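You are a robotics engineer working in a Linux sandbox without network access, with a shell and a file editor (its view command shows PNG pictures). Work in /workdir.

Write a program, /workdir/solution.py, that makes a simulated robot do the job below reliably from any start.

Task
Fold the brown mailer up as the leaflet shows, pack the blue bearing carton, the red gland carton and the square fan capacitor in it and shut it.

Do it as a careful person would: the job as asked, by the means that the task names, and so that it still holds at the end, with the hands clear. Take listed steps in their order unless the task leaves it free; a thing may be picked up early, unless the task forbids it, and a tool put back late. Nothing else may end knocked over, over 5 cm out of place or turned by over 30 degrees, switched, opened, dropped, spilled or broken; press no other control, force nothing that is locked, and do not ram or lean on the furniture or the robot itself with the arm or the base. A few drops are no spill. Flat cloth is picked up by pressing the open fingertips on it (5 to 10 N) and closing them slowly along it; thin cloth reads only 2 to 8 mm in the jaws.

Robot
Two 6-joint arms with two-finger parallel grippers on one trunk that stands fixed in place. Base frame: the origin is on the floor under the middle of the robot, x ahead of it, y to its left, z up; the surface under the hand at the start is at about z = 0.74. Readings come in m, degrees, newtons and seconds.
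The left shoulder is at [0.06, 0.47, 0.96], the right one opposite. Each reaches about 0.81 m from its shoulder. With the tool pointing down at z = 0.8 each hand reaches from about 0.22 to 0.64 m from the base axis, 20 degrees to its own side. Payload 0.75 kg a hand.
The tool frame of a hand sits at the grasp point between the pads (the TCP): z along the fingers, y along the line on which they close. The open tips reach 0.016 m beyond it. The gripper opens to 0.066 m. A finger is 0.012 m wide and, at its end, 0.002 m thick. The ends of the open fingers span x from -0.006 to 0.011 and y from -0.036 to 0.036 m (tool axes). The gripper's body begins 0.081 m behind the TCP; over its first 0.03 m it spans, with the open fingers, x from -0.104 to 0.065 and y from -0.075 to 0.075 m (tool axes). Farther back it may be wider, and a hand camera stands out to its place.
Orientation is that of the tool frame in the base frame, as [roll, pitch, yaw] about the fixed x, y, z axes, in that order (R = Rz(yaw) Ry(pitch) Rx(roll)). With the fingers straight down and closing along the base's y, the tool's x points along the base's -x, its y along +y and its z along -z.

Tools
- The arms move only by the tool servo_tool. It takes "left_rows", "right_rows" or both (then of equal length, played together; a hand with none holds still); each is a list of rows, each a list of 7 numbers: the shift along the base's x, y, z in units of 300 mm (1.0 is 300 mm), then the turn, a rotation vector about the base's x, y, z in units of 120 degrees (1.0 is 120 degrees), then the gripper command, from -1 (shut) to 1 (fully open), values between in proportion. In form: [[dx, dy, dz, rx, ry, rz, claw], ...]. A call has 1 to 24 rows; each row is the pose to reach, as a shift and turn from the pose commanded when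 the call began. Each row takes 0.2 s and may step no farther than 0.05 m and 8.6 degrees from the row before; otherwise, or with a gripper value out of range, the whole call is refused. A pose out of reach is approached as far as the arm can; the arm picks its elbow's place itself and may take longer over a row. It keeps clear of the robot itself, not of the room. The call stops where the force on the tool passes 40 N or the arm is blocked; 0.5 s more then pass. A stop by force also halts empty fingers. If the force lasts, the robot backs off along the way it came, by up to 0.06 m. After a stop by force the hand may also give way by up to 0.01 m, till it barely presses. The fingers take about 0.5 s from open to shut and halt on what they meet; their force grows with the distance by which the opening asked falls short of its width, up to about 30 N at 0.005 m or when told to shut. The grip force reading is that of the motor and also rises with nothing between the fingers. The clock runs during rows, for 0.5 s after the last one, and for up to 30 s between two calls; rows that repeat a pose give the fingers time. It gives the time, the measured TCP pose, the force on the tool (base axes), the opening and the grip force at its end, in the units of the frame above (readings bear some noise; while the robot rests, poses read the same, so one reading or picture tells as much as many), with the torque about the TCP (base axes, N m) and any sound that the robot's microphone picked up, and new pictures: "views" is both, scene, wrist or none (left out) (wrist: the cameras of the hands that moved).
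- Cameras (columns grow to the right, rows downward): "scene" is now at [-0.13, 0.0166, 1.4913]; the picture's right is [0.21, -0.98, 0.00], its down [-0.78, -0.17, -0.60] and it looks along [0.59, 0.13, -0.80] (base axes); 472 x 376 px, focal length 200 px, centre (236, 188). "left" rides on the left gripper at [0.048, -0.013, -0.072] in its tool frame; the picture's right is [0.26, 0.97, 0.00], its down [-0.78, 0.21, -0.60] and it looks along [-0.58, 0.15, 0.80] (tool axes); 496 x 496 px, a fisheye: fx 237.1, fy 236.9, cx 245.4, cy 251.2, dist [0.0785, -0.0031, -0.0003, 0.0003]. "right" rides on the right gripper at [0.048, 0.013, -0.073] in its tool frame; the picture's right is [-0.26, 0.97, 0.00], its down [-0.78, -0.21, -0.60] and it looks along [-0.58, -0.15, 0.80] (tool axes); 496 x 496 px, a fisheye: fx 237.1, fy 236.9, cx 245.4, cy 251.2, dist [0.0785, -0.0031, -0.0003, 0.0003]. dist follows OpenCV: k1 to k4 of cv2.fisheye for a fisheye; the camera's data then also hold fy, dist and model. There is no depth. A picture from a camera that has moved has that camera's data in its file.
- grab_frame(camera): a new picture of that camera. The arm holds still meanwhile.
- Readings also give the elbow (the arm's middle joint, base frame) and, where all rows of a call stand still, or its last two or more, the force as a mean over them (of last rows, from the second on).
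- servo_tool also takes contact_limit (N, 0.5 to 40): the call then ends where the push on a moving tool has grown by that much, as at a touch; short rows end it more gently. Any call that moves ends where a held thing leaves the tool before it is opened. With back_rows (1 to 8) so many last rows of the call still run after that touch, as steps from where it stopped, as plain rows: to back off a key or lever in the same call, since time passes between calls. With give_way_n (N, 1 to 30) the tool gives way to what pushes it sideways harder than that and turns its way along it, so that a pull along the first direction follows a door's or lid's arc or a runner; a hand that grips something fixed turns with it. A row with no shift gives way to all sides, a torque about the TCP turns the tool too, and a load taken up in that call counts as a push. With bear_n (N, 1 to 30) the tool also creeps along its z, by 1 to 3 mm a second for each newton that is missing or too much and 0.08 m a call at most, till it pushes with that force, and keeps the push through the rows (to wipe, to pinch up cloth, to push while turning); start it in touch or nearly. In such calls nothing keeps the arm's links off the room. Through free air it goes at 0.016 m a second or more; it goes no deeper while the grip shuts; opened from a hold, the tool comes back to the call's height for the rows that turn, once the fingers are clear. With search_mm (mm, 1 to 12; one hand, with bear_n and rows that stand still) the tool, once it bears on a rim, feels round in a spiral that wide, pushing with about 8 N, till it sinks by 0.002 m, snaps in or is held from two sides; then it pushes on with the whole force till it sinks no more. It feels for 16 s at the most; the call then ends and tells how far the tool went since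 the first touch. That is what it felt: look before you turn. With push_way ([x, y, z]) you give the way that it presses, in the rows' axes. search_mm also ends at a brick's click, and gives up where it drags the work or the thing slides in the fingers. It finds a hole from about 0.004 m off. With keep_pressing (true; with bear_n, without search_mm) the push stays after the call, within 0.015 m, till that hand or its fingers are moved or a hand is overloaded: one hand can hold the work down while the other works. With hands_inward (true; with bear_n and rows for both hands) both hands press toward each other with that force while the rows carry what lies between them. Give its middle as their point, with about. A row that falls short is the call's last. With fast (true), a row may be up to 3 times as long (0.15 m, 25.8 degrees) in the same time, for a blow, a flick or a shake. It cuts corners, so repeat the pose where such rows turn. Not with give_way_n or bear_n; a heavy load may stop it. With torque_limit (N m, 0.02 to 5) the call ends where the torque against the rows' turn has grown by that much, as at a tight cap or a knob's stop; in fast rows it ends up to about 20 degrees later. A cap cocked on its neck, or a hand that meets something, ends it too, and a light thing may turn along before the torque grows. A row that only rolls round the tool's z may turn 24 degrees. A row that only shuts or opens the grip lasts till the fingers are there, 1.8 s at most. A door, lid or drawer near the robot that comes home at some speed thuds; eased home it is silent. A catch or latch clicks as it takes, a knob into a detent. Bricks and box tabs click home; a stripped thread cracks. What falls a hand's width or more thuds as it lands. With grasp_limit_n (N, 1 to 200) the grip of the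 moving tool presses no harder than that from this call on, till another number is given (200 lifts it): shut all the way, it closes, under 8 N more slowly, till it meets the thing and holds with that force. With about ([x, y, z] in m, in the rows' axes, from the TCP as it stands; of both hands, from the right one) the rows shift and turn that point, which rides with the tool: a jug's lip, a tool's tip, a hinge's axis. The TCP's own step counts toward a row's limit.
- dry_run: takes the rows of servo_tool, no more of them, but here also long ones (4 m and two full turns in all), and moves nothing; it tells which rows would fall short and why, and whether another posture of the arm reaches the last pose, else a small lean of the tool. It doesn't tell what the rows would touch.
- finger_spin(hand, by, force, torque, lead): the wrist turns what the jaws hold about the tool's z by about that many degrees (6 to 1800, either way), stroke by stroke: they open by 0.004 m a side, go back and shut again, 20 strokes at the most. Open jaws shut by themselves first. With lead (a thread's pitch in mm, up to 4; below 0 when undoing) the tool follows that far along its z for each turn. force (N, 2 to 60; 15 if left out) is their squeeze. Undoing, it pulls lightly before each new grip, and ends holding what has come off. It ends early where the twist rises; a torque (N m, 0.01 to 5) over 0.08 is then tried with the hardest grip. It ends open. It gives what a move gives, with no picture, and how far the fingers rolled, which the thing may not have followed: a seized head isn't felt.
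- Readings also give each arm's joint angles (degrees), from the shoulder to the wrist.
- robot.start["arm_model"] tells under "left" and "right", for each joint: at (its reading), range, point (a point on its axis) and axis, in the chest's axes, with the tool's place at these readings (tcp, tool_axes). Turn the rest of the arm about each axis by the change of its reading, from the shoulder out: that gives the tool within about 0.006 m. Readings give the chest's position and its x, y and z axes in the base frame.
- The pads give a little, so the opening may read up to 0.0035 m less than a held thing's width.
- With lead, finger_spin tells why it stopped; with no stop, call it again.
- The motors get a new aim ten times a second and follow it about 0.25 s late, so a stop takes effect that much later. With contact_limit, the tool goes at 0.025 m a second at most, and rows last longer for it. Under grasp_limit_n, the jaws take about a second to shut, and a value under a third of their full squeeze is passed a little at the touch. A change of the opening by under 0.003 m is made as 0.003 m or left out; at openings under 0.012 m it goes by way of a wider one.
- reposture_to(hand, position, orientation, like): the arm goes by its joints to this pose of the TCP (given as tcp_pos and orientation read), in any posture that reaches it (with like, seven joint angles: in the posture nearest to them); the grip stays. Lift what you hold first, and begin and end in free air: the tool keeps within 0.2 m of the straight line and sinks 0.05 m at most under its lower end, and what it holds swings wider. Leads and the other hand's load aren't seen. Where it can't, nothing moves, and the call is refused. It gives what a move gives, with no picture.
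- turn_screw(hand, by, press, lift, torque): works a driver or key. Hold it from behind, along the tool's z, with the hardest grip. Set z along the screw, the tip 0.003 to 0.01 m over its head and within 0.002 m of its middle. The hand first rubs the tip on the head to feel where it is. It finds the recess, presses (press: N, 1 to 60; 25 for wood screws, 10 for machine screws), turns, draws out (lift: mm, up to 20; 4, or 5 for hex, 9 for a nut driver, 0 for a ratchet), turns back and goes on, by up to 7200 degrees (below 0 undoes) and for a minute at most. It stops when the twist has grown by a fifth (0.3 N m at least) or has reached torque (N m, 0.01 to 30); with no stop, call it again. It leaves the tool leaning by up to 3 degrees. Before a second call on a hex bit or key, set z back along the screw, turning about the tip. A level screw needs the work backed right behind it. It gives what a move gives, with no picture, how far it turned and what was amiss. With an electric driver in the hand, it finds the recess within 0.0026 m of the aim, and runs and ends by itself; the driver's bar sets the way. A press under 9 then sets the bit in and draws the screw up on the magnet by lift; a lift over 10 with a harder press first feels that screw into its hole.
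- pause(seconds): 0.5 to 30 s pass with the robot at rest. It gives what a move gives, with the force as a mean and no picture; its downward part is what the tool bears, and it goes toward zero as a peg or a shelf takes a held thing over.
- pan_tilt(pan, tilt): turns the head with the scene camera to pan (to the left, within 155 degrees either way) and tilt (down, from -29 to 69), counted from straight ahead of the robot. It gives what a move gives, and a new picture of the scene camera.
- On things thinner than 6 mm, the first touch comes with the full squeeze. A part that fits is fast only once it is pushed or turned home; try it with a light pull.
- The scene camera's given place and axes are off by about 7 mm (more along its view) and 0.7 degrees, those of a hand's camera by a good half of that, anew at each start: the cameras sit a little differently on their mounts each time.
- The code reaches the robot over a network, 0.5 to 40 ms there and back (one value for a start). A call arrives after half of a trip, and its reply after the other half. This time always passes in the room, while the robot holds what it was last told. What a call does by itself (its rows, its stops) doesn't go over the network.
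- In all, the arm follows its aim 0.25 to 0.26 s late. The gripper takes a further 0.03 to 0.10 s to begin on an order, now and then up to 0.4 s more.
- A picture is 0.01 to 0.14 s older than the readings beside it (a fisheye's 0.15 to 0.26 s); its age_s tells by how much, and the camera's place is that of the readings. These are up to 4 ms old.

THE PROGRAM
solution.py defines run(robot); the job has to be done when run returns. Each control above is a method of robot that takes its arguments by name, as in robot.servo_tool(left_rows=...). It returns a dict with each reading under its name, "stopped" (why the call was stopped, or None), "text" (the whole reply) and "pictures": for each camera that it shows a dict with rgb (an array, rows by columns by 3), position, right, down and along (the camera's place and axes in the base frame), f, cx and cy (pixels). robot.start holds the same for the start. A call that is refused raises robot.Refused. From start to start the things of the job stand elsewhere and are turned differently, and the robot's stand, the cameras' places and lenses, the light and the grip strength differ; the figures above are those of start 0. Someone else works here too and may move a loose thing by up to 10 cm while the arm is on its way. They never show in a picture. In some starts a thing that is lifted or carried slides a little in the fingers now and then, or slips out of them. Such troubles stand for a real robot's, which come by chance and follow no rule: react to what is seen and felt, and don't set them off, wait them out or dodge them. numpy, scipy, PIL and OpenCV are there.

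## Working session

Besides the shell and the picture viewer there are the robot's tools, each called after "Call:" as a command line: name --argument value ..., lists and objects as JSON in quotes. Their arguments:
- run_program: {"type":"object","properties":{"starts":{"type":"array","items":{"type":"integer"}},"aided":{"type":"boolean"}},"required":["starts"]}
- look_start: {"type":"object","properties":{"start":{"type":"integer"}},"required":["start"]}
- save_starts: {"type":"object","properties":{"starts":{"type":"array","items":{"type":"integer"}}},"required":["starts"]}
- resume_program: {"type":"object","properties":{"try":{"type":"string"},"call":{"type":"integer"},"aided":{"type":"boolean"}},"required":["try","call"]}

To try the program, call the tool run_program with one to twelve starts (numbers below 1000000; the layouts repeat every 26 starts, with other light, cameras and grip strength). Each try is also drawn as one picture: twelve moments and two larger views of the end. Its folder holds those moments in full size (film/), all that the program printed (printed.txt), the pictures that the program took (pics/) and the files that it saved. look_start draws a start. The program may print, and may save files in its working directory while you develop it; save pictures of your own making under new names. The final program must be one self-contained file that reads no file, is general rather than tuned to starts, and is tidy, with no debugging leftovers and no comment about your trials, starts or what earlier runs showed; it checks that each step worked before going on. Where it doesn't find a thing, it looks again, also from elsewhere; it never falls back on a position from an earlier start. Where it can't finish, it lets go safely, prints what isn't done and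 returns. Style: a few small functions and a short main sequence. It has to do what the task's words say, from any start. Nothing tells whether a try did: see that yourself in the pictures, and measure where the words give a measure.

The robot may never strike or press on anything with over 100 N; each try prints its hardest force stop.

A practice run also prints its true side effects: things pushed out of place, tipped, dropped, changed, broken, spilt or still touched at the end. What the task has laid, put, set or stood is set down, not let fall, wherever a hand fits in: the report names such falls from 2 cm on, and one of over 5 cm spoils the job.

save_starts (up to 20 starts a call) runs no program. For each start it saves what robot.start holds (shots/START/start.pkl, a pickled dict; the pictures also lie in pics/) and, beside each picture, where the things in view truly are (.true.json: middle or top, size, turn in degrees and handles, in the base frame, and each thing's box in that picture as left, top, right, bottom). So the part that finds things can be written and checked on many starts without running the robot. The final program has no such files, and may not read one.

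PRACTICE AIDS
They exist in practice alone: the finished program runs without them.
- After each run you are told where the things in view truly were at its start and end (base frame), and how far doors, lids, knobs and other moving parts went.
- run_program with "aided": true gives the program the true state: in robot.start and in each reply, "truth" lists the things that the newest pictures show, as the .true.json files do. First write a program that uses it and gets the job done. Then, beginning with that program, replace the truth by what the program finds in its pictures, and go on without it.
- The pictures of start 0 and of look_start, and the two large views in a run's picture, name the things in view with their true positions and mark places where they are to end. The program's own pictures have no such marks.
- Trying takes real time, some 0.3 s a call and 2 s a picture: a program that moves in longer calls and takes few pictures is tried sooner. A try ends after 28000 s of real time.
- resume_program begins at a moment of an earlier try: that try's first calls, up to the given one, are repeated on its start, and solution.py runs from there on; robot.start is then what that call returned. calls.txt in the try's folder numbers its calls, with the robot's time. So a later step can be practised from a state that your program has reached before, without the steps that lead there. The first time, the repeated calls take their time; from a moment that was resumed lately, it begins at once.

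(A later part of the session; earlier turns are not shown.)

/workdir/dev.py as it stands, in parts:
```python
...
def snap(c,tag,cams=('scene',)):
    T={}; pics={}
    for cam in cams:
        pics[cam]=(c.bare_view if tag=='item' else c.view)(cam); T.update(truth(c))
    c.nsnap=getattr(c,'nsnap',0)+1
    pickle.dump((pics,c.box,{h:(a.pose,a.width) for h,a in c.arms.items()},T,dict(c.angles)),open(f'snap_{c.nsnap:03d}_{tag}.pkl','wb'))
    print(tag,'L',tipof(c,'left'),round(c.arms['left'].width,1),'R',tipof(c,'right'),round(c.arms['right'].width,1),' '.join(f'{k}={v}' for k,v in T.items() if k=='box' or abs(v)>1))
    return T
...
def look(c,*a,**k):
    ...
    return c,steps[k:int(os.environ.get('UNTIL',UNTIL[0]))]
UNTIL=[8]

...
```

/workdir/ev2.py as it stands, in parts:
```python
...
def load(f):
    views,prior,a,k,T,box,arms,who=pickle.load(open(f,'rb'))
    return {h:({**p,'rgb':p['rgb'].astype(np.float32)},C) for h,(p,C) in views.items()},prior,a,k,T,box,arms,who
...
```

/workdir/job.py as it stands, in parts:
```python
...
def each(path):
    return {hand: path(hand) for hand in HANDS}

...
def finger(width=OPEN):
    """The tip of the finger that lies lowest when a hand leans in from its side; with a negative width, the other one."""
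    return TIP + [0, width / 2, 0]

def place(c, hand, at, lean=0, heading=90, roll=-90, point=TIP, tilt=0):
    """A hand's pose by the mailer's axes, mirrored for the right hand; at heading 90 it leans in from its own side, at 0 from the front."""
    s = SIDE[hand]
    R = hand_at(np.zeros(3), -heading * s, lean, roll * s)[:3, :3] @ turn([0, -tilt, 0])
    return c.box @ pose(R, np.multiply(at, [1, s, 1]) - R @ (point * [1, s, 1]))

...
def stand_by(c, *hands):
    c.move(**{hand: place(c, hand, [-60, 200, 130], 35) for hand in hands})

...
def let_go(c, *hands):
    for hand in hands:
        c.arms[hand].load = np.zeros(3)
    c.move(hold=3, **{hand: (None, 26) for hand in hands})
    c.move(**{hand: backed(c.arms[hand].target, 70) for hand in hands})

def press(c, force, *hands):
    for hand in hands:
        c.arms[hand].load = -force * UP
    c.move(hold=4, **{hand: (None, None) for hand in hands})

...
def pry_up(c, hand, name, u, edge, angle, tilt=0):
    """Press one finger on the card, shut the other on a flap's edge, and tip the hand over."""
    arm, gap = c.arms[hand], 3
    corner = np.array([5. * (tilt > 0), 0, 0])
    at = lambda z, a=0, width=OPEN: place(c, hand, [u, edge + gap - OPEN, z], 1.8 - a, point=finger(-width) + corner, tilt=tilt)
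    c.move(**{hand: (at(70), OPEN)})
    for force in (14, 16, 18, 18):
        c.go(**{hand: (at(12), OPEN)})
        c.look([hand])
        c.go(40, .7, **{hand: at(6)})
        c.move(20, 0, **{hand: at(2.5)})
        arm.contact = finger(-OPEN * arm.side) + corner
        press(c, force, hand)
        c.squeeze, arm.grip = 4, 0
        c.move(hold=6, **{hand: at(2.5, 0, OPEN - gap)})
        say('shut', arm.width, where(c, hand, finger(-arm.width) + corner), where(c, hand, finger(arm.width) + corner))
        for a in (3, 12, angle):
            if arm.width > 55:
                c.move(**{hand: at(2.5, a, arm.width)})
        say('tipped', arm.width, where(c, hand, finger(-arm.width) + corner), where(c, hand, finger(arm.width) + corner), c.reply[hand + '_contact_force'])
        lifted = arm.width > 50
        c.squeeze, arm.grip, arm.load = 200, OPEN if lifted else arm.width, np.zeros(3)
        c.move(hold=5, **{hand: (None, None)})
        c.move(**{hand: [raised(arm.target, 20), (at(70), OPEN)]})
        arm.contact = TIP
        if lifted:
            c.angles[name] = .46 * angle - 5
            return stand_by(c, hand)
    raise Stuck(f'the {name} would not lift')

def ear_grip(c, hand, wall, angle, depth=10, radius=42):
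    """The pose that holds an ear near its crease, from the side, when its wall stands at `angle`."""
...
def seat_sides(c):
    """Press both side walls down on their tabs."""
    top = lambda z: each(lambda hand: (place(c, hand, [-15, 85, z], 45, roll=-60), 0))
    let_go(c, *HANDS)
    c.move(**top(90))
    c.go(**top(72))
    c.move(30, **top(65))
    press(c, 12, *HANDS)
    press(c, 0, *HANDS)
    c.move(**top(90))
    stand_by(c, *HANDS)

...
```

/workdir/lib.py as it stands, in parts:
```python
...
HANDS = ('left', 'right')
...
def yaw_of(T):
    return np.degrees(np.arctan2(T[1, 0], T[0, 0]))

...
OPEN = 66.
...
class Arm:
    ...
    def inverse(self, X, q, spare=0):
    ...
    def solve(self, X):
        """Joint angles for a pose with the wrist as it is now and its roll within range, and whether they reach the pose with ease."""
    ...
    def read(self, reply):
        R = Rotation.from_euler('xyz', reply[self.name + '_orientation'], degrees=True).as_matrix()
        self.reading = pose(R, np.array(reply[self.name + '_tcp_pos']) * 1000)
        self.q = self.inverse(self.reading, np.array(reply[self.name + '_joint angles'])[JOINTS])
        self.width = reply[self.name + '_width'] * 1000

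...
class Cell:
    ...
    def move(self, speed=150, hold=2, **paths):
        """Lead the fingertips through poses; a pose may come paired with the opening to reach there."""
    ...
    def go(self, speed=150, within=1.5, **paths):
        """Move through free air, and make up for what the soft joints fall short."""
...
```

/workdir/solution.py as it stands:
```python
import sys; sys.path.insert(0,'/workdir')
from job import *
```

```bash
cd /workdir && cp job.py job_051.py && python3 - <<'E'
s=open('job.py').read()
s=s.replace("""    c.move(**{hand: (at(70), OPEN)})
    for force in (14, 16, 18, 18):
        c.go(**{hand: (at(12), OPEN)})
""","""    for force in (14, 16, 18, 18, 18):
        c.move(**{hand: (at(70), OPEN)})
        c.go(**{hand: at(12)})
""")
s=s.replace("""            if arm.width > 55:
                c.move(**{hand: at(2.5, a, arm.width)})
""","""            held = arm.width > 55
            if held:
                c.move(**{hand: at(2.5, a, arm.width)})
""")
s=s.replace("""        lifted = arm.width > 50
        c.squeeze, arm.grip, arm.load = 200, OPEN if lifted else arm.width, np.zeros(3)
""","""        c.squeeze, arm.grip, arm.load = 200, OPEN if held and arm.width > 50 else arm.width, np.zeros(3)
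""")
s=s.replace("""        if lifted:
            c.angles[name] = .46 * angle - 5
            return stand_by(c, hand)
""","""        if held:
            stand_by(c, hand)
            c.look([hand], search={name: (.46 * angle - 5, 0)})
            if c.angles[name] > 7:
                return
""")
s=s.replace("""    top = lambda z: each(lambda hand: (place(c, hand, [-15, 85, z], 45, roll=-60), 0))
    let_go(c, *HANDS)
    c.move(**top(90))
    c.go(**top(72))
    c.move(30, **top(65))
    press(c, 12, *HANDS)
    press(c, 0, *HANDS)
    c.move(**top(90))
""","""    top = lambda w, z: each(lambda hand: (place(c, hand, [-15, w, z], 45, roll=-60), 0))
    c.move(hold=3, **each(lambda hand: (None, 26)))
    c.move(**each(lambda hand: [place(c, hand, [-12, 95, z], lean, tilt=20) for z, lean in ((50, 0), (95, 12))]))
    c.move(**top(86, 90))
    for w in (87, 83):
        c.go(**top(w, 72))
        c.move(30, **top(w, 65))
        press(c, 12, *HANDS)
        snap(c, 'seat', ('scene', 'left'))
        press(c, 0, *HANDS)
    c.move(**top(86, 90))
""")
open('job.py','w').write(s)
E
sed -i 's/^UNTIL=\[8\]/UNTIL=[99]/' dev.py
python3 fake.py s7 2>&1 | head -70
```

```text
  square_up:445 {'hands': 9}
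  seat_sides:451 {'hands': 9}
  seat_sides:452 {'hands': 23}
  seat_sides:453 {'l dq': 22, 'r dq': 22}
MARK s8 9
MARK s9 36
MARK s10 61
MARK s11 87
MARK s12 103
jump left [   1.9   12.4  131.  -112.3  -66.7   86.5]
jump right [   1.1   12.4  130.8 -108.1  -67.5   84.5]
  lead_wings_in:598 {'hands': 18}
  lead_wings_in:600 {'hands': 18, 'l plate wrist': 13, 'r plate wrist': 13}
MARK s13 123
  leave_wing:612 {'r plate wrist': 14}
jump right [  2.2  20.9 116.   70.1  65.8 -88.8]
  leave_wing:612 {'l plate wrist': 14}
  leave_wing:613 {'l dq': 14}
jump left [  0.6  20.8 116.3  64.3  68.2 -87.4]
MARK s14 156
```

Call:
run_program --starts '[7,1,2,4]' --aided true

```text
start 7: the program ran to its end; ended at 1033 s after 757 calls; force stops 0; side effects: blue bearing carton was let fall 3 cm into its place; picture: runs/052_start7/film.png
truly, at the start (base frame, m): brown mailer middle [0.309, 0.089, 0.741], turned -80.0 degrees; blue bearing carton middle [0.272, 0.487, 0.748], turned 62.0 degrees; brown mailer inside top [0.313, 0.09, 0.743], turned -80.0 degrees; red gland carton middle [0.478, 0.32, 0.749], turned -165.0 degrees; square fan capacitor middle [0.406, -0.389, 0.748], turned 164.0 degrees; brown mailer right wall top middle [0.338, -0.073, 0.741], turned to 0.0 degrees (shut 90.0, open 0.0); brown mailer right outer wall middle [0.332, -0.039, 0.741], turned to -0.0 degrees (shut 90.0, open 0.0); brown mailer right inner wall middle [0.344, -0.107, 0.741], turned to 0.0 degrees (shut 90.0, open 0.0); brown mailer right back ear middle [0.415, -0.013, 0.741], turned to 0.0 degrees (shut 90.0, open 0.0); brown mailer right front ear middle [0.245, -0.044, 0.741], turned to -0.0 degrees (shut 90.0, open 0.0); brown mailer right lid wing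 middle [0.5, 0.012, 0.741], turned to 0.0 degrees (shut 90.0, open 0.0); brown mailer back wall middle [0.396, 0.105, 0.741], turned to -0.0 degrees (shut 90.0, open 0.0); brown mailer front wall middle [0.222, 0.074, 0.741], turned to 0.0 degrees (shut 90.0, open 0.0); brown mailer lid middle [0.481, 0.12, 0.741], turned to -0.0 degrees (shut 90.0, open 0.0); brown mailer left inner wall middle [0.274, 0.285, 0.741], turned to 0.0 degrees (shut 90.0, open 0.0); brown mailer left back ear middle [0.373, 0.223, 0.741], turned to 0.0 degrees (shut 90.0, open 0.0)
truly, at the end (base frame, m): blue motor stator middle [0.388, -0.74, 0.765], turned -90.0 degrees; brown mailer left wall top middle [0.419, 0.103, 0.805], turned to 84.4 degrees (shut 90.0, open 0.0); brown mailer left outer wall middle [0.419, 0.106, 0.773], turned to 89.6 degrees (shut 90.0, open 0.0); brown mailer left inner wall middle [0.419, 0.099, 0.774], turned to 94.9 degrees (shut 90.0, open 0.0); brown mailer left lid wing middle [0.42, 0.095, 0.779], turned to 89.0 degrees (shut 90.0, open 0.0); brown mailer right wall top middle [0.415, -0.087, 0.804], turned to 93.5 degrees (shut 90.0, open 0.0); brown mailer right outer wall middle [0.415, -0.091, 0.773], turned to 89.6 degrees (shut 90.0, open 0.0); drive end shield middle [0.315, -0.83, 0.779], turned -90.0 degrees; brown mailer right inner wall middle [0.415, -0.084, 0.773], turned to 85.8 degrees (shut 90.0, open 0.0)
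truly, parts that move: brown mailer right wall top turns from 90 (shut) to 0 (open) degrees: 0 at the start, -0.5 to 98.9 on the way, 93.5 at the end; brown mailer right outer wall turns from 90 (shut) to 0 (open) degrees: -0 at the start, -0.2 to 90.4 on the way, 89.6 at the end; brown mailer right inner wall turns from 90 (shut) to 0 (open) degrees: 0 at the start, 0 to 109.7 on the way, 85.8 at the end; brown mailer right back ear turns from 90 (shut) to 0 (open) degrees: 0 at the start, -34.2 to 169 on the way, 89.5 at the end; brown mailer right front ear turns from 90 (shut) to 0 (open) degrees: -0 at the start, -58.6 to 172 on the way, 89.5 at the end; brown mailer right lid wing turns from 90 (shut) to 0 (open) degrees: 0 at the start, -5.5 to 93.7 on the way, 89 at the end; brown mailer back wall turns from 90 (shut) to 0 (open) degrees: -0 at the start, -0.2 to 149.5 on the way, 91.1 at the end; brown mailer front wall turns from 90 (shut) to 0 (open) degrees: 0 at the start, 0 to 156.9 on the way, 89.2 at the end

start 1: the program ran to its end; ended at 1083 s after 777 calls; force stops 0; side effects: none; picture: runs/052_start1/film.png
truly, at the start (base frame, m): brown mailer middle [0.354, -0.069, 0.741], turned -81.0 degrees; blue bearing carton middle [0.52, 0.152, 0.748], turned 26.0 degrees; brown mailer inside top [0.358, -0.069, 0.743], turned -81.0 degrees; red gland carton middle [0.573, 0.282, 0.749], turned 67.0 degrees; square fan capacitor middle [0.471, -0.39, 0.748], turned 141.0 degrees; brown mailer left inner wall middle [0.321, 0.127, 0.741], turned to 0.0 degrees (shut 90.0, open 0.0); brown mailer left wall top middle [0.327, 0.093, 0.741], turned to 0.0 degrees (shut 90.0, open 0.0); brown mailer left outer wall middle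 [0.332, 0.059, 0.741], turned to -0.0 degrees (shut 90.0, open 0.0); brown mailer right outer wall middle [0.375, -0.198, 0.741], turned to -0.0 degrees (shut 90.0, open 0.0); brown mailer right wall top middle [0.381, -0.232, 0.741], turned to 0.0 degrees (shut 90.0, open 0.0); brown mailer left back ear middle [0.42, 0.063, 0.741], turned to 0.0 degrees (shut 90.0, open 0.0); brown mailer right inner wall middle [0.386, -0.266, 0.741], turned to 0.0 degrees (shut 90.0, open 0.0); brown mailer right front ear middle [0.288, -0.202, 0.741], turned to -0.0 degrees (shut 90.0, open 0.0); brown mailer left front ear middle [0.249, 0.035, 0.741], turned to -0.0 degrees (shut 90.0, open 0.0); brown mailer right back ear middle [0.459, -0.174, 0.741], turned to 0.0 degrees (shut 90.0, open 0.0); brown mailer left lid wing middle [0.508, 0.068, 0.741], turned to 0.0 degrees (shut 90.0, open 0.0)
truly, at the end (base frame, m): brown mailer left wall top middle [0.415, 0.104, 0.805], turned to 89.7 degrees (shut 90.0, open 0.0); brown mailer left outer wall middle [0.415, 0.107, 0.773], turned to 89.6 degrees (shut 90.0, open 0.0); brown mailer left lid wing middle [0.415, 0.096, 0.781], turned to 89.0 degrees (shut 90.0, open 0.0); brown mailer right wall top middle [0.416, -0.087, 0.805], turned to 85.4 degrees (shut 90.0, open 0.0); brown mailer right outer wall middle [0.416, -0.09, 0.773], turned to 89.6 degrees (shut 90.0, open 0.0); brown mailer right inner wall middle [0.416, -0.083, 0.774], turned to 93.9 degrees (shut 90.0, open 0.0)
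truly, parts that move: brown mailer left inner wall turns from 90 (shut) to 0 (open) degrees: 0 at the start, 0 to 109.7 on the way, 89.7 at the end; brown mailer left wall top turns from 90 (shut) to 0 (open) degrees: 0 at the start, -0.3 to 96.9 on the way, 89.7 at the end; brown mailer left outer wall turns from 90 (shut) to 0 (open) degrees: -0 at the start, -0.2 to 90.4 on the way, 89.6 at the end; brown mailer right outer wall turns from 90 (shut) to 0 (open) degrees: -0 at the start, -0.2 to 90.4 on the way, 89.6 at the end; brown mailer right wall top turns from 90 (shut) to 0 (open) degrees: 0 at the start, -0.4 to 98.2 on the way, 85.4 at the end; brown mailer left back ear turns from 90 (shut) to 0 (open) degrees: 0 at the start, -33.8 to 168.9 on the way, 89.5 at the end; brown mailer right inner wall turns from 90 (shut) to 0 (open) degrees: 0 at the start, 0 to 110.8 on the way, 93.9 at the end; brown mailer right front ear turns from 90 (shut) to 0 (open) degrees: -0 at the start, -59.9 to 172 on the way, 89.5 at the end

start 2: the program ran to its end; ended at 580 s after 461 calls; force stops 0; side effects: spares box left side is still touched; spares box left inner is still touched; spares box front is still touched; picture: runs/052_start2/film.png
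truly, at the start (base frame, m): brown mailer middle [0.265, 0.025, 0.741], turned -108.0 degrees; blue bearing carton middle [0.446, 0.383, 0.748], turned -71.0 degrees; brown mailer inside top [0.269, 0.024, 0.743], turned -108.0 degrees; red gland carton middle [0.489, 0.257, 0.749], turned -172.0 degrees; square fan capacitor middle [0.387, -0.239, 0.748], turned -104.0 degrees; brown mailer left inner wall middle [0.328, 0.214, 0.741], turned to 0.0 degrees (shut 90.0, open 0.0); brown mailer left wall top middle [0.317, 0.181, 0.741], turned to 0.0 degrees (shut 90.0, open 0.0); brown mailer left back ear middle [0.385, 0.112, 0.741], turned to 0.0 degrees (shut 90.0, open 0.0); brown mailer left outer wall middle [0.306, 0.148, 0.741], turned to -0.0 degrees (shut 90.0, open 0.0); brown mailer right back ear middle [0.31, -0.116, 0.741], turned to 0.0 degrees (shut 90.0, open 0.0); brown mailer left lid wing middle [0.466, 0.075, 0.741], turned to 0.0 degrees (shut 90.0, open 0.0); brown mailer right outer wall middle [0.224, -0.098, 0.741], turned to -0.0 degrees (shut 90.0, open 0.0); brown mailer back wall middle [0.349, -0.003, 0.741], turned to -0.0 degrees (shut 90.0, open 0.0); brown mailer right wall top middle [0.213, -0.132, 0.741], turned to 0.0 degrees (shut 90.0, open 0.0); brown mailer left front ear middle [0.221, 0.166, 0.741], turned to -0.0 degrees (shut 90.0, open 0.0); brown mailer right inner wall middle [0.203, -0.164, 0.741], turned to 0.0 degrees (shut 90.0, open 0.0)
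truly, at the end (base frame, m): brown mailer middle [0.354, 0.015, 0.819], turned -92.0 degrees; blue bearing carton middle [0.41, 0.435, 0.748], turned -71.0 degrees; brown mailer inside top [0.358, 0.015, 0.819], turned -92.0 degrees; red gland carton middle [0.332, 0.437, 0.749], turned -172.0 degrees; square fan capacitor middle [0.409, -0.446, 0.748], turned -105.0 degrees; brown mailer left front ear middle [0.333, 0.089, 0.893], turned to 89.3 degrees (shut 90.0, open 0.0); brown mailer left outer wall middle [0.367, 0.095, 0.883], turned to 88.6 degrees (shut 90.0, open 0.0); brown mailer left inner wall middle [0.368, 0.077, 0.882], turned to 97.1 degrees (shut 90.0, open 0.0); brown mailer left wall top middle [0.376, 0.081, 0.911], turned to 61.8 degrees (shut 90.0, open 0.0); brown mailer right lid wing middle [0.452, -0.125, 0.863], turned to 0.7 degrees (shut 90.0, open 0.0); brown mailer left back ear middle [0.401, 0.094, 0.873], turned to 89.2 degrees (shut 90.0, open 0.0); brown mailer front wall middle [0.305, -0.001, 0.863], turned to 82.8 degrees (shut 90.0, open 0.0); brown mailer left lid wing middle [0.46, 0.08, 0.943], turned to 0.7 degrees (shut 90.0, open 0.0); brown mailer back wall middle [0.421, 0.008, 0.83], turned to 82.8 degrees (shut 90.0, open 0.0); brown mailer tuck flap middle [0.49, -0.051, 0.972], turned to 0.0 degrees (shut 90.0, open 0.0); brown mailer lid middle [0.456, -0.022, 0.903], turned to -0.2 degrees (shut 90.0, open 0.0)
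truly, parts that move: brown mailer left inner wall turns from 90 (shut) to 0 (open) degrees: 0 at the start, 0 to 109 on the way, 97.1 at the end; brown mailer left wall top turns from 90 (shut) to 0 (open) degrees: 0 at the start, -1.3 to 75.5 on the way, 61.8 at the end; brown mailer left back ear turns from 90 (shut) to 0 (open) degrees: 0 at the start, -34.4 to 161 on the way, 89.2 at the end; brown mailer left outer wall turns from 90 (shut) to 0 (open) degrees: -0 at the start, -0.3 to 90.4 on the way, 88.6 at the end; brown mailer right back ear turns from 90 (shut) to 0 (open) degrees: 0 at the start, -33.8 to 43.6 on the way, -4.6 at the end; brown mailer left lid wing turns from 90 (shut) to 0 (open) degrees: 0 at the start, 0 to 0.8 on the way, 0.7 at the end; brown mailer right outer wall turns from 90 (shut) to 0 (open) degrees: -0 at the start, -0.3 to 2 on the way, 1.6 at the end; brown mailer back wall turns from 90 (shut) to 0 (open) degrees: -0 at the start, -0.5 to 101.2 on the way, 82.8 at the end
Stopped because the tabs of the left side would not click in. Not done: fold the left side, fold the right side, seat the side walls, pack the blue bearing carton, pack the red gland carton, pack the square fan capacitor, bend the tuck flap, fold the wings in, shut the lid

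start 4: the program ran to its end; ended at 355 s after 287 calls; force stops 0; side effects: none; picture: runs/052_start4/film.png
truly, at the start (base frame, m): brown mailer middle [0.329, -0.042, 0.741], turned -128.0 degrees; blue bearing carton middle [0.478, 0.204, 0.748], turned -144.0 degrees; brown mailer inside top [0.332, -0.044, 0.743], turned -128.0 degrees; red gland carton middle [0.473, 0.348, 0.749], turned -106.0 degrees; square fan capacitor middle [0.329, -0.332, 0.748], turned -66.0 degrees; brown mailer right back ear middle [0.322, -0.189, 0.741], turned to 0.0 degrees (shut 90.0, open 0.0); brown mailer right lid wing middle [0.397, -0.237, 0.741], turned to 0.0 degrees (shut 90.0, open 0.0); brown mailer back wall middle [0.398, -0.096, 0.741], turned to -0.0 degrees (shut 90.0, open 0.0); brown mailer lid middle [0.465, -0.15, 0.741], turned to -0.0 degrees (shut 90.0, open 0.0); brown mailer right outer wall middle [0.248, -0.144, 0.741], turned to -0.0 degrees (shut 90.0, open 0.0); brown mailer right wall top middle [0.226, -0.171, 0.741], turned to 0.0 degrees (shut 90.0, open 0.0); brown mailer tuck flap middle [0.53, -0.201, 0.741], turned to -0.0 degrees (shut 90.0, open 0.0); brown mailer left front ear middle [0.335, 0.106, 0.741], turned to -0.0 degrees (shut 90.0, open 0.0); brown mailer right inner wall middle [0.205, -0.198, 0.741], turned to 0.0 degrees (shut 90.0, open 0.0); brown mailer left outer wall middle [0.409, 0.06, 0.741], turned to -0.0 degrees (shut 90.0, open 0.0); brown mailer left wall top middle [0.431, 0.088, 0.741], turned to 0.0 degrees (shut 90.0, open 0.0)
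truly, at the end (base frame, m): brown mailer middle [0.356, 0.055, 0.742], turned -106.0 degrees; blue bearing carton middle [0.321, 0.44, 0.748], turned -143.0 degrees; brown mailer inside top [0.36, 0.054, 0.743], turned -106.0 degrees; red gland carton middle [0.411, 0.435, 0.749], turned -105.0 degrees; square fan capacitor middle [0.401, -0.442, 0.748], turned -68.0 degrees; brown mailer right inner wall middle [0.3, -0.136, 0.741], turned to 0.0 degrees (shut 90.0, open 0.0); brown mailer right wall top middle [0.31, -0.103, 0.742], turned to -0.0 degrees (shut 90.0, open 0.0); brown mailer right outer wall middle [0.319, -0.069, 0.742], turned to -0.0 degrees (shut 90.0, open 0.0); brown mailer right back ear middle [0.405, -0.084, 0.742], turned to 0.1 degrees (shut 90.0, open 0.0); brown mailer right front ear middle [0.239, -0.035, 0.742], turned to 0.1 degrees (shut 90.0, open 0.0); brown mailer left inner wall middle [0.412, 0.245, 0.75], turned to 16.0 degrees (shut 90.0, open 0.0); brown mailer left front ear middle [0.307, 0.195, 0.742], turned to 0.0 degrees (shut 90.0, open 0.0); brown mailer left wall top middle [0.403, 0.214, 0.742], turned to -0.5 degrees (shut 90.0, open 0.0); brown mailer left outer wall middle [0.393, 0.18, 0.742], turned to 0.0 degrees (shut 90.0, open 0.0); brown mailer right lid wing middle [0.493, -0.1, 0.742], turned to 0.1 degrees (shut 90.0, open 0.0); brown mailer left back ear middle [0.473, 0.146, 0.742], turned to 0.0 degrees (shut 90.0, open 0.0)
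truly, parts that move: brown mailer right back ear turns from 90 (shut) to 0 (open) degrees: 0 at the start, 0 to 0.1 on the way, 0.1 at the end; brown mailer right lid wing turns from 90 (shut) to 0 (open) degrees: 0 at the start, 0 to 0.1 on the way, 0.1 at the end; brown mailer back wall turns from 90 (shut) to 0 (open) degrees: -0 at the start, -0 to -0 on the way, -0 at the end; brown mailer lid turns from 90 (shut) to 0 (open) degrees: -0 at the start, -0 to -0 on the way, -0 at the end; brown mailer right outer wall turns from 90 (shut) to 0 (open) degrees: -0 at the start, -0.1 to -0 on the way, -0 at the end; brown mailer right wall top turns from 90 (shut) to 0 (open) degrees: 0 at the start, -0.2 to 0.6 on the way, -0 at the end; brown mailer tuck flap turns from 90 (shut) to 0 (open) degrees: -0 at the start, -0 to -0 on the way, -0 at the end; brown mailer left front ear turns from 90 (shut) to 0 (open) degrees: -0 at the start, -0 to -0 on the way, 0 at the end
Stopped because the right inner would not lift. Not done: loosen the side walls, raise the back wall, raise the front wall, fold the left side, fold the right side, seat the side walls, pack the blue bearing carton, pack the red gland carton, pack the square fan capacitor, bend the tuck flap, fold the wings in, shut the lid
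```

```bash
cd /workdir; ./lg 052_start4 'MARK s2' 
```

```text
== runs/052_start4/log.txt
MARK s2 call 156 t 177.4
look l n 124 moved 1.7 [372.3   3.7  -4.2] err [-4.7  3.7 -0.2] 
shut 59.5 [ -1.2 170.2   2. ] [ -0.6 229.6   0.7]
   F 201.5 l[-7. 16. 23.]
tipped 58.1 [ -0.7 168.8   3.8] [ -0.3 212.   42.6] [-6.8, 16.1, 22.6]
look l n 403 moved 4.2 [374.9   0.9  -4. ] err [-4.1  2.9  0. ] Linner=15/16.0
   !! 211.8 ['right hand out of reach, approached as far as the arm can: row 11 (row 11: joint 4 at its end (1 is at the shoulder); short by 0.012 m and 5.0 degrees']
   !! 216.3 ['right hand out of reach, approached as far as the arm can: row 1 (row 1: joint 4 at its end (1 is at the shoulder); short by 0.005 m and 3.0 degrees)']
look r n 311 moved 2.0 [375.8   2.2  -4.3] err [-3.2  4.2 -0.3] 
   !! 221.6 ['right hand out of reach, approached as far as the arm can: row 1 (row 1: joint 4 at its end (1 is at the shoulder); short by 0.001 m and 3.0 degrees)']
   !! 226.3 ['right hand out of reach, approached as far as the arm can: row 3 (row 3: joint 4 at its end (1 is at the shoulder); short by 0.004 m and 3.0 degrees)']
   !! 228.8 ['right hand out of reach, approached as far as the arm can: row 6 (row 6: joint 4 at its end (1 is at the shoulder); short by 0.002 m and 3.0 degrees)']
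shut 33.7 [-20.8 180.    6.3] [  7.3 198.5   3.6]
tipped 33.7 [-20.8 180.    6.3] [  7.3 198.5   3.6] [-2.6, -4.3, -2.0]
   !! 233.1 ['right hand out of reach, approached as far as the arm can: row 6 (row 6: joint 4 at its end (1 is at the shoulder); short by 0.005 m and 3.0 degrees)']
   !! 235.7 ['right hand out of reach, approached as far as the arm can: row 6 (row 6: joint 4 at its end (1 is at the shoulder); short by 0.004 m and 3.0 degrees)']
look r n 319 moved 11.8 [372.3  10.9  -5.9] err [-2.7  3.9  0.1] 
   !! 254.4 ['right hand out of reach, approached as far as the arm can: row 4 (row 4: joint 4 at its end (1 is at the shoulder); short by 0.004 m and 3.0 degrees)']
   !! 256.9 ['right hand out of reach, approached as far as the arm can: row 5 (row 5: joint 4 at its end (1 is at the shoulder); short by 0.002 m and 3.0 degrees)']
shut 32.6 [-31.3 175.4   6.5] [ -2.8 191.1   3.9]
tipped 32.6 [-31.3 175.4   6.5] [ -2.8 191.1   3.9] [1.4, 0.4, -1.9]
   !! 261.2 ['right hand out of reach, approached as far as the arm can: row 6 (row 6: joint 4 at its end (1 is at the shoulder); short by 0.005 m and 3.0 degrees)']
   !! 263.6 ['right hand out of reach, approached as far as the arm can: row 5 (row 5: joint 4 at its end (1 is at the shoulder); short by 0.003 m and 3.0 degrees)']
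look r n 325 moved 25.1 [366.6  30.3  -9.1] err [-2.4  4.3 -0.1] 
   !! 282.7 ['right hand out of reach, approached as far as the arm can: row 4 (row 4: joint 4 at its end (1 is at the shoulder); short by 0.004 m and 3.0 degrees)']
   !! 285.3 ['right hand out of reach, approached as far as the arm can: row 6 (row 6: joint 4 at its end (1 is at the shoulder); short by 0.002 m and 3.0 degrees)']
shut 33.0 [-28.8 180.7   6.4] [  1.5 193.5   3.7]
tipped 33.0 [-28.8 180.7   6.4] [  1.5 193.5   3.7] [-0.8, -2.4, -3.0]
   !! 289.6 ['right hand out of reach, approached as far as the arm can: row 6 (row 6: joint 4 at its end (1 is at the shoulder); short by 0.006 m and 3.0 degrees)']
   !! 292.2 ['right hand out of reach, approached as far as the arm can: row 6 (row 6: joint 4 at its end (1 is at the shoulder); short by 0.005 m and 3.0 degrees)']
look r n 284 moved 20.4 [363.  46. -12.] err [-2.  4.  0.] 
   !! 312.1 ['right hand out of reach, approached as far as the arm can: row 4 (row 4: joint 4 at its end (1 is at the shoulder); short by 0.003 m and 3.0 degrees)']
   !! 314.7 ['right hand out of reach, approached as far as the arm can: row 6 (row 6: joint 4 at its end (1 is at the shoulder); short by 0.003 m and 3.0 degrees)']
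shut 28.9 [-27.5 187.    5.9] [  0.1 195.2   3.6]
tipped 28.9 [-27.5 187.    5.9] [  0.1 195.2   3.6] [-2.1, -3.6, -1.8]
   !! 319.5 ['right hand out of reach, approached as far as the arm can: row 6 (row 6: joint 4 at its end (1 is at the shoulder); short by 0.003 m and 3.0 degrees)']
   !! 322.5 ['right hand out of reach, approached as far as the arm can: row 8 (row 8: joint 4 at its end (1 is at the shoulder); short by 0.004 m and 3.0 degrees)']
look r n 294 moved 12.4 [358.5  53.9 -14.1] err [-2.5  3.9 -0.1] 
   !! 342.8 ['right hand out of reach, approached as far as the arm can: row 3 (row 3: joint 4 at its end (1 is at the shoulder); short by 0.004 m and 3.0 degrees)']
   !! 345.5 ['right hand out of reach, approached as far as the arm can: row 6 (row 6: joint 4 at its end (1 is at the shoulder); short by 0.002 m and 3.0 degrees)']
shut 28.9 [-29.3 187.6   5.5] [ -1.1 193.8   3.3]
tipped 28.9 [-29.3 187.6   5.5] [ -1.1 193.8   3.3] [-2.1, -2.7, -3.3]
   !! 349.8 ['right hand out of reach, approached as far as the arm can: row 6 (row 6: joint 4 at its end (1 is at the shoulder); short by 0.006 m and 3.0 degrees)']
Stopped because the right inner would not lift. Not done: loosen the side walls, raise the back wall, raise the front wall, fold the left side, fold the right side, seat the side walls, pack the blue bearing carton,
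```

View /workdir/runs/052_start1/film.png

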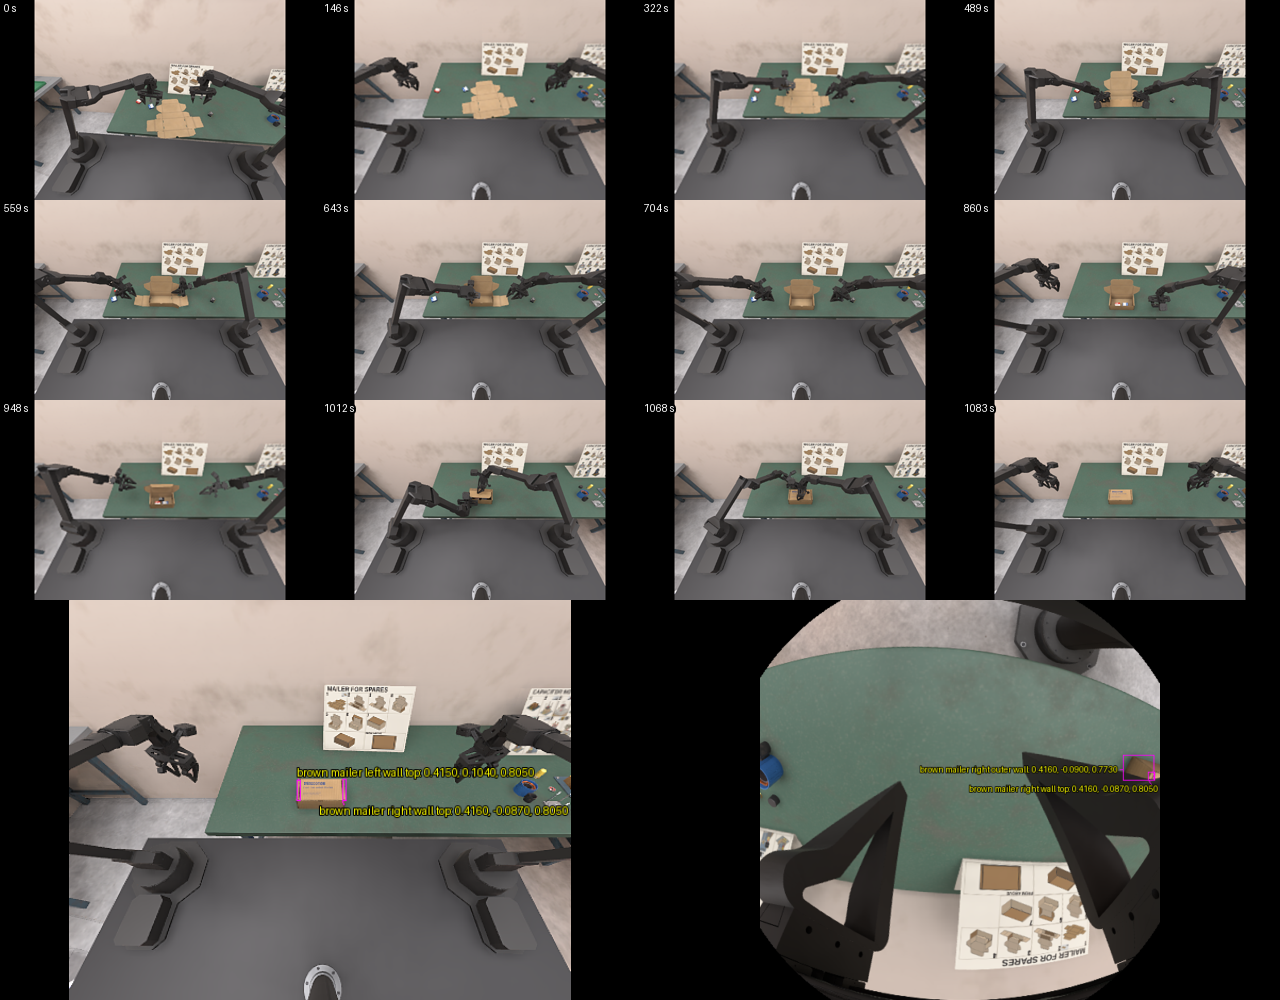

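```bash
cd /workdir && cat > t1.py <<'E'
import pickle,numpy as np
from job import *
for run in ('052_start4','052_start1','052_start2','052_start7'):
    c=pickle.load(open(f'runs/{run}/ck_s2.pkl','rb'))[2]
    print(run,c.box[:2,3],yaw_of(c.box),c.depth)
    for hand in HANDS:
        a=c.arms[hand]
        if run.endswith('4'): print(a.limits.T,a.offsets,a.bias,a.points[0])
        for z in (70,2.5):
            X=place(c,hand,[0,229.7+3-OPEN,z],1.8,point=finger(-OPEN))
            a.q=a.inverse(place(c,hand,[-60,200,130],35),a.q)
            print(hand,z,a.solve(X),X[:3,3])
E
python3 t1.py; ./lg 052_start2 'MARK s4' | tail -50
```

```text
052_start4 [373.7   4. ] -3.956394760295051 672.0
[[-175. -104.    2. -175. -105. -175.]
 [ 175.   70.  178.  175.  126.  175.]] [ 0.3 -0.1  0.4 -1.9  1.1  0.7] [ 0.1 -1.3 -0.5 -0.2  0.2  0.4] [ 60.  470.  911.9]
left 70 (array([ 38.2,  25.3, 101.8,   1.9,  51.9,  33. ]), np.True_) [390.5 203.5 825. ]
left 2.5 (array([ 38.2,  33.8, 103.2,   2.3,  42.1,  32.5]), np.True_) [390.5 203.5 757.5]
[[-175. -104.    2. -175. -105. -175.]
 [ 175.   70.  178.  175.  126.  175.]] [-1.2 -0.2 -0.1  3.4  1.2 -3.3] [ 0.6 -1.4 -0.3 -1.6  0.3  1.1] [  60.  -470.   911.8]
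right 70 (array([  41.5,   22.7,  106.2, -175. ,  -49.8, -135.7]), np.False_) [ 362.9 -196.   825. ]
right 2.5 (array([  41.5,   31.6,  107.5, -175. ,  -39.6, -136.1]), np.False_) [ 362.9 -196.   757.5]
052_start1 [387.5  -1.6] 0.658125040225486 728.0
left 70 (array([ 38.9,  25.4, 101.7,   1.8,  51.8,  38.4]), np.True_) [388.2 198.6 825. ]
left 2.5 (array([ 38.9,  33.9, 103. ,   2.1,  42.1,  38. ]), np.True_) [388.2 198.6 757.5]
right 70 (array([ 38.2,  25.7, 101.2,   1.8,  52.1,  36.4]), np.True_) [ 392.8 -201.7  825. ]
right 2.5 (array([ 38.2,  34.1, 102.5,   2.2,  42.3,  35.9]), np.True_) [ 392.8 -201.7  757.5]
052_start2 [287.9   1.6] -2.542338231542612 588.0
left 70 (array([ 47.5,  15.8, 118. ,   1.8,  45. ,  43.7]), np.True_) [299.8 201.5 825. ]
left 2.5 (array([ 47.5,  25.9, 119.3,   2.4,  33.5,  43. ]), np.True_) [299.8 201.5 757.5]
right 70 (array([ 50.1,  14.4, 120.3,   1.6,  43.9,  51.4]), np.True_) [ 282.  -198.5  825. ]
right 2.5 (array([ 50.1,  24.8, 121.7,   2.1,  32.1,  50.8]), np.True_) [ 282.  -198.5  757.5]
052_start7 [353.3   5.6] 0.6463233728443433 660.0
left 70 (array([ 41.3,  20.9, 109.4,   1.8,  48.5,  40.7]), np.True_) [354.1 205.8 825. ]
left 2.5 (array([ 41.3,  30.1, 110.7,   2.2,  38. ,  40.1]), np.True_) [354.1 205.8 757.5]
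right 70 (array([ 42. ,  22.5, 106.8,   1.8,  49.6,  40.1]), np.True_) [ 358.6 -194.6  825. ]
right 2.5 (array([ 42. ,  31.4, 108.1,   2.2,  39.4,  39.6]), np.True_) [ 358.6 -194.6  757.5]
== runs/052_start2/log.txt
MARK s4 call 302 t 377.6
look l n 97 moved 1.5 [382.8   3.2  -0.8] err [-2.2  5.2  0.2] back=76/67.9
shut 62.7 [-81.7  83.8   2.8] [-81.4 146.5   1.2]
tipped 59.8 [-81.8  82.7   3.8] [-81.3 134.4  33.8] [-4.4, 15.0, 20.1]
look l n 276 moved 2.6 [384.4   4.9  -0.6] err [-1.6  7.9  0.4] LfrontE=19/14.7
look r n 123 moved 4.3 [381.2   2.5  -0.8] err [-4.8  5.5  0.2] back=76/67.8
shut 61.6 [-79.2  84.9   3.6] [-79.4 146.5   1.8]
   F 420.6 r[ -5. -17.  22.]
tipped 58.6 [-79.5  84.4   4.5] [-79.4 134.9  34.3] [-4.9, -16.9, 21.8]
look r n 244 moved 2.5 [383.    1.   -0.7] err [-4.   2.   0.3] RfrontE=18/14.1
look l r n 209 moved 5.7 [384.8   5.2  -1.5] err [-2.2  6.2 -0.5] LfrontE=15/14.7 RfrontE=13/14.1
pinch 1.9 1.9
   F 451.6 r[-14. -16.  24.]
over L [-14.  100.7  20.1] 2.6 R [-12.7 -97.3  25.2] 3.5 ([0.396, 0.005, 0.741], 2.0, 0) RfrontE=-60.2 LfrontE=-60.2 LbackE=-6.6 Linner=18.3 Rinner=16.9 RbackE=-4.5 front=157.7
look l r n 160 moved 6.9 [389.9   7.5  -0.5] err [-4.1  2.5  0.5] LfrontE=-6/-20.1 RfrontE=-6/-21.3 front=85/?
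free L [-53.2 156.5  94.1] 25.6 R [ -59.5 -160.7   92.3] 25.6 ([0.394, 0.005, 0.741], -1.0, 0) LfrontE=-20.1 RfrontE=-21.3 Linner=18.3 Rinner=16.9 LbackE=-6.6 RbackE=-4.5
MARK s5 call 371 t 467.3
look l r n 545 moved 2.7 [391.1   9.5  -0.4] err [-2.9  4.5  0.6] back=66/? LfrontE=-6/-20.1 RfrontE=-6/-21.3
pinch 1.9
look l r n 225 moved 3.9 [388.8   7.9   0.3] err [-5.2  4.9 -0.7] LfrontE=-6/-20.1 RfrontE=-6/-21.4
swept L [40.8 58.5 35.2] 0.0 R [ 59.3 -84.2  48. ] 1.9 ([0.393, 0.001, 0.742], 1.0, 0) LbackE=161.0 RbackE=-4.5 back=87.0 LfrontE=-20.2
pinch L [-54.   61.7  25.2] 6.9 R [ 60.2 -86.4  48.1] 1.9 ([0.393, -0.001, 0.742], 1.0, 0) LfrontE=172.0 RbackE=-4.6 front=87.6 LbackE=82.4 back=87.3
look l r n 322 moved 5.9 [392.4   4.2   0.8] err [-2.6  4.2  0.8] LbackE=96/? RfrontE=-6/-21.4
ears L [-64.  205.6 130.4] 49.9 R [ 55.7 -83.3  48.1] 1.9 ([0.395, 0.0, 0.741], 0.0, 0) RbackE=-4.6 back=87.3 Rinner=16.8 RfrontE=-21.5 Linner=18.3 front=83.2
   !! 538.2 [' 3 (left hand): the held thing left the tool']
pinch 8.6
shut L [-14.5  95.7  28.6] 8.6 R [ 55.4 -83.5  48.4] 1.9 ([0.394, -0.001, 0.742], 1.0, 0) Linner=108.6 Louter=89.9 Ltop=71.5 RbackE=-4.6 back=87.1 front=83.1
   !! 545.5 [' 4 (left hand): the held thing left the tool']
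rock9 L [-20.1  98.3  21.1] 11.5 R [ 52.3 -79.9  48.8] 1.9 ([0.391, 0.002, 0.742], 1.0, 0) Louter=89.8 Linner=107.7 Ltop=71.3 RbackE=-4.6 back=87.0 front=83.1
rock-7 L [-20.4  99.3  20.2] 9.1 R [ 52.2 -79.8  49.3] 1.9 ([0.391, 0.003, 0.742], 1.0, 1) Linner=106.3 Louter=90.4 Ltop=73.9 RbackE=-4.6 back=87.0 front=83.1
rock9 L [-21.   99.9  19.3] 11.5 R [ 51.1 -78.4  49.5] 1.9 ([0.39, 0.004, 0.742], 1.0, 0) Louter=89.8 Linner=106.6 Ltop=72.5 RbackE=-4.6 back=87.0 front=83.1
rock-7 L [-20.1  99.6  19.7] 9.1 R [ 52.4 -79.7  50. ] 1.9 ([0.391, 0.003, 0.743], 1.0, 1) Linner=105.6 Louter=90.4 Ltop=74.6 RbackE=-4.6 back=86.9 front=83.1
rock9 L [-19.7  99.6  18.8] 11.4 R [ 51.9 -79.2  49.9] 1.9 ([0.391, 0.004, 0.743], 1.0, 0) Louter=89.8 Linner=106.4 Ltop=72.7 RbackE=-4.6 back=86.8 front=83.0
rock-7 L [-20.   99.9  19.7] 9.1 R [ 52.6 -79.8  50.4] 1.9 ([0.391, 0.003, 0.743], 1.0, 1) Linner=105.1 Louter=90.4 Ltop=75.1 RbackE=-4.6 back=86.8 front=83.1
rock9 L [-21.3  99.8  19. ] 11.4 R [ 51.2 -78.5  49.8] 1.9 ([0.389, 0.004, 0.743], 1.0, 0) Louter=89.7 Linner=106.0 Ltop=73.1 RbackE=-4.6 back=86.8 front=83.0
rock-7 L [-19.5  99.6  19.5] 9.0 R [ 52.8 -80.1  50.2] 1.9 ([0.392, 0.003, 0.743], 1.0, 1) Linner=104.8 Louter=90.4 Ltop=75.5 RbackE=-4.6 back=86.8 front=83.0
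rock9 L [-20.  100.8  17.6] 11.4 R [ 51.3 -78.1  50.4] 1.9 ([0.39, 0.005, 0.743], 0.0, 0) Louter=89.8 Linner=108.6 RbackE=-4.6 Ltop=70.4 back=86.7 front=83.0
rock-7 L [-19.3  98.8  18.5] 9.1 R [ 53.5 -80.6  50.3] 1.9 ([0.392, 0.002, 0.743], 1.0, 1) Linner=107.4 Louter=90.4 Ltop=72.7 RbackE=-4.6 back=86.6 front=83.0
Stopped because the tabs of the left side would not click in. Not done: fold the left side, fold the right side, seat the side walls, pack the blue bearing carton, pack the red gland carton, pack the square fan capa
```

```bash
cd /workdir && cat > t1.py <<'E'
import pickle,numpy as np
from job import *
import job
c=pickle.load(open(f'runs/052_start2/ck_s4.pkl','rb'))[2]
print(c.box[:2,3],yaw_of(c.box))
for hand in HANDS[:1]:
    a=c.arms[hand]
    q=a.inverse(place(c,hand,[-60,200,130],35),a.q)
    for t in list(range(0,175,10))+[174]:
        X=ear_grip(c,hand,'front',t); q=a.inverse(X,q,-720)
        print(t,round(c.angles[hand+' front ear']),q,(inv(c.box)@X)[:3,2]*10,(inv(c.box)@X)[:3,0]*10)
E
python3 t1.py; ./lg 052_start4 'MARK s1' 'MARK s2'
```

```text
[382.5   2.1] -0.9611631342368153
0 45 [ 42.5  32.1 127.7 110.2  34.4 -62.6] [ 0.  -7.1 -7.1] [-10.  -0.  -0.]
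10 44 [ 42.1  30.9 127.8 108.5  34.3 -53.8] [ 0.  -7.1 -7. ] [-9.9 -0.9  0.9]
20 43 [ 41.7  29.9 127.6 106.6  34.3 -44.5] [ 0.  -7.1 -7. ] [-9.7 -1.8  1.8]
30 40 [ 41.   29.1 127.3 104.6  34.5 -34.8] [ 0.  -7.2 -7. ] [-9.2 -2.7  2.7]
40 37 [ 40.3  28.6 126.8 102.6  34.7 -24.5] [ 0.  -7.2 -7. ] [-8.6 -3.6  3.7]
50 32 [ 39.6  28.3 126.2 100.8  35.  -13.4] [ 0.  -7.2 -6.9] [-7.6 -4.5  4.7]
60 26 [ 38.8  28.2 125.5  99.1  35.4  -1.4] [ 0.  -7.2 -6.9] [-6.2 -5.4  5.7]
70 18 [ 38.1  28.3 124.7  97.8  35.8  11.5] [ 0.  -7.3 -6.9] [-4.5 -6.1  6.5]
80 9 [ 37.4  28.6 124.   96.7  36.2  25.3] [ 0.  -7.3 -6.8] [-2.4 -6.7  7.1]
90 0 [ 36.8  29.  123.2  95.8  36.6  39.4] [ 0.  -7.3 -6.8] [-0.  -6.8  7.3]
100 -9 [ 36.3  29.5 122.3  95.   37.   53.4] [ 0.  -7.3 -6.8] [ 2.3 -6.6  7.1]
110 -17 [ 35.7  30.2 121.3  94.4  37.4  66.5] [ 0.  -7.4 -6.8] [ 4.4 -6.1  6.6]
120 -27 [ 36.2  30.2 120.1  92.2  35.4  82.2] [ 0.1 -7.2 -7. ] [ 6.3 -5.4  5.6]
130 -37 [ 37.6  29.6 118.7  87.1  31.4 101.3] [ 0.3 -6.7 -7.4] [ 7.9 -4.4  4.3]
140 -45 [ 39.   29.6 116.9  80.2  27.9 120.1] [ 0.5 -6.2 -7.8] [ 8.9 -3.3  3.2]
150 -52 [ 40.3  30.  114.8  71.3  25.1 138.8] [ 0.6 -5.7 -8.2] [ 9.5 -2.2  2.2]
160 -58 [ 41.6  30.7 112.5  60.5  23.4 157.3] [ 0.7 -5.2 -8.5] [ 9.8 -1.2  1.6]
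170 -58 [ 41.2  32.  111.9  62.5  23.3 160.3] [ 0.7 -5.2 -8.5] [ 9.9 -0.4  1.1]
174 -58 [ 41.1  32.6 111.7  63.4  23.2 161.4] [ 0.7 -5.2 -8.5] [10.  -0.1  0.9]
== runs/052_start4/log.txt
MARK s1 call 25 t 27.9
spot square fan capacitor [  36.7  316.  -340. ] [ 15.5 212.  548. ] [  45.9  324.  -324. ] [ 329. -332.  748.  -66.    0.]
spot blue bearing carton [ 56.9 472.  212. ] [ 14.1 212.  556. ] [  18.5  688.  -424. ] [ 478.  204.  748. -144.    0.]
spot red gland carton [ 45. 472. 356.] [ 57.9 468.  352. ] [  18.4  684.  -424. ] [ 473.  348.  749. -106.    0.]
close red gland carton 84.0 [466. 351.] 75.0 [ 473.  348.  749. -106.    0.]
pick red gland carton 83.1 [466. 351.] 75.0 [ 473.  348.  749. -106.    0.]
down [-0.7  3.4  0.5]
grip 41.1
close red gland carton 81.3 [403.5 436.7] 75.0 [ 411.  435.  749. -105.    0.]
close square fan capacitor 67.9 [ 325. -330.] 112.5 [ 329. -332.  748.  -66.    0.]
pick square fan capacitor 66.2 [ 326. -329.] 115.0 [ 329. -332.  748.  -66.    0.]
down [-0.   2.2  5.7]
grip 46.2
close square fan capacitor 66.7 [ 397.9 -439.8] 110.0 [ 401. -442.  748.  -68.    0.]
close blue bearing carton 91.1 [473. 208.] 37.5 [ 478.  204.  748. -144.    0.]
pick blue bearing carton 90.9 [473. 208.] 35.0 [ 478.  204.  748. -144.    0.]
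down [-0.6 -0.   5.4]
grip 45.6
close blue bearing carton 91.6 [313.  442.4] 37.5 [ 321.  440.  748. -143.    0.]
look n 0 moved 0.0 [324.2 -38.3 -38.3] err [-4.8  3.7 -0.3] 
   !! 141.7 ["right hand out of reach, approached as far as the arm can: row 2 (row 2: the arm would meet the robot's body; short by 0.025 m and 1.0 degrees)"]
look l r n 315 moved 1.7 [325.5 -39.  -38.1] err [-3.5  3.  -0.1] 
   !! 145.0 ["right hand out of reach, approached as far as the arm can: row 1 (row 1: the arm would meet the robot's body; short by 0.006 m and 0.0 degrees)"]
   F 147.8 l[-17.  12.  20.]
look l r n 493 moved 12.2 [372.4   3.9  -3.7] err [-4.6  3.9  0.3] 
   !! 157.4 ['right hand out of reach, approached as far as the arm can: row 8 (row 8: joint 4 at its end (1 is at the shoulder); short by 0.012 m and 5.0 degrees)']
   !! 160.4 ['right hand out of reach, approached as far as the arm can: row 3 (row 3: joint 4 at its end (1 is at the shoulder); short by 0.007 m and 4.0 degrees)']
   !! 163.3 ['right hand out of reach, approached as far as the arm can: row 3 (row 3: joint 4 at its end (1 is at the shoulder); short by 0.009 m and 5.0 degrees)']
adjust [  0.3  -0.1   0.4  -1.9   1.1   0.7  -1.2  -0.2  -0.1   3.4   1.2  -3.3 373.7   4.   -4. ] [2.2 1.1 1.  1.  1.  1.5 1.9 2.5 1.6 0.7 1.1 1.8]
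MARK s2 call 156 t 177.4
```

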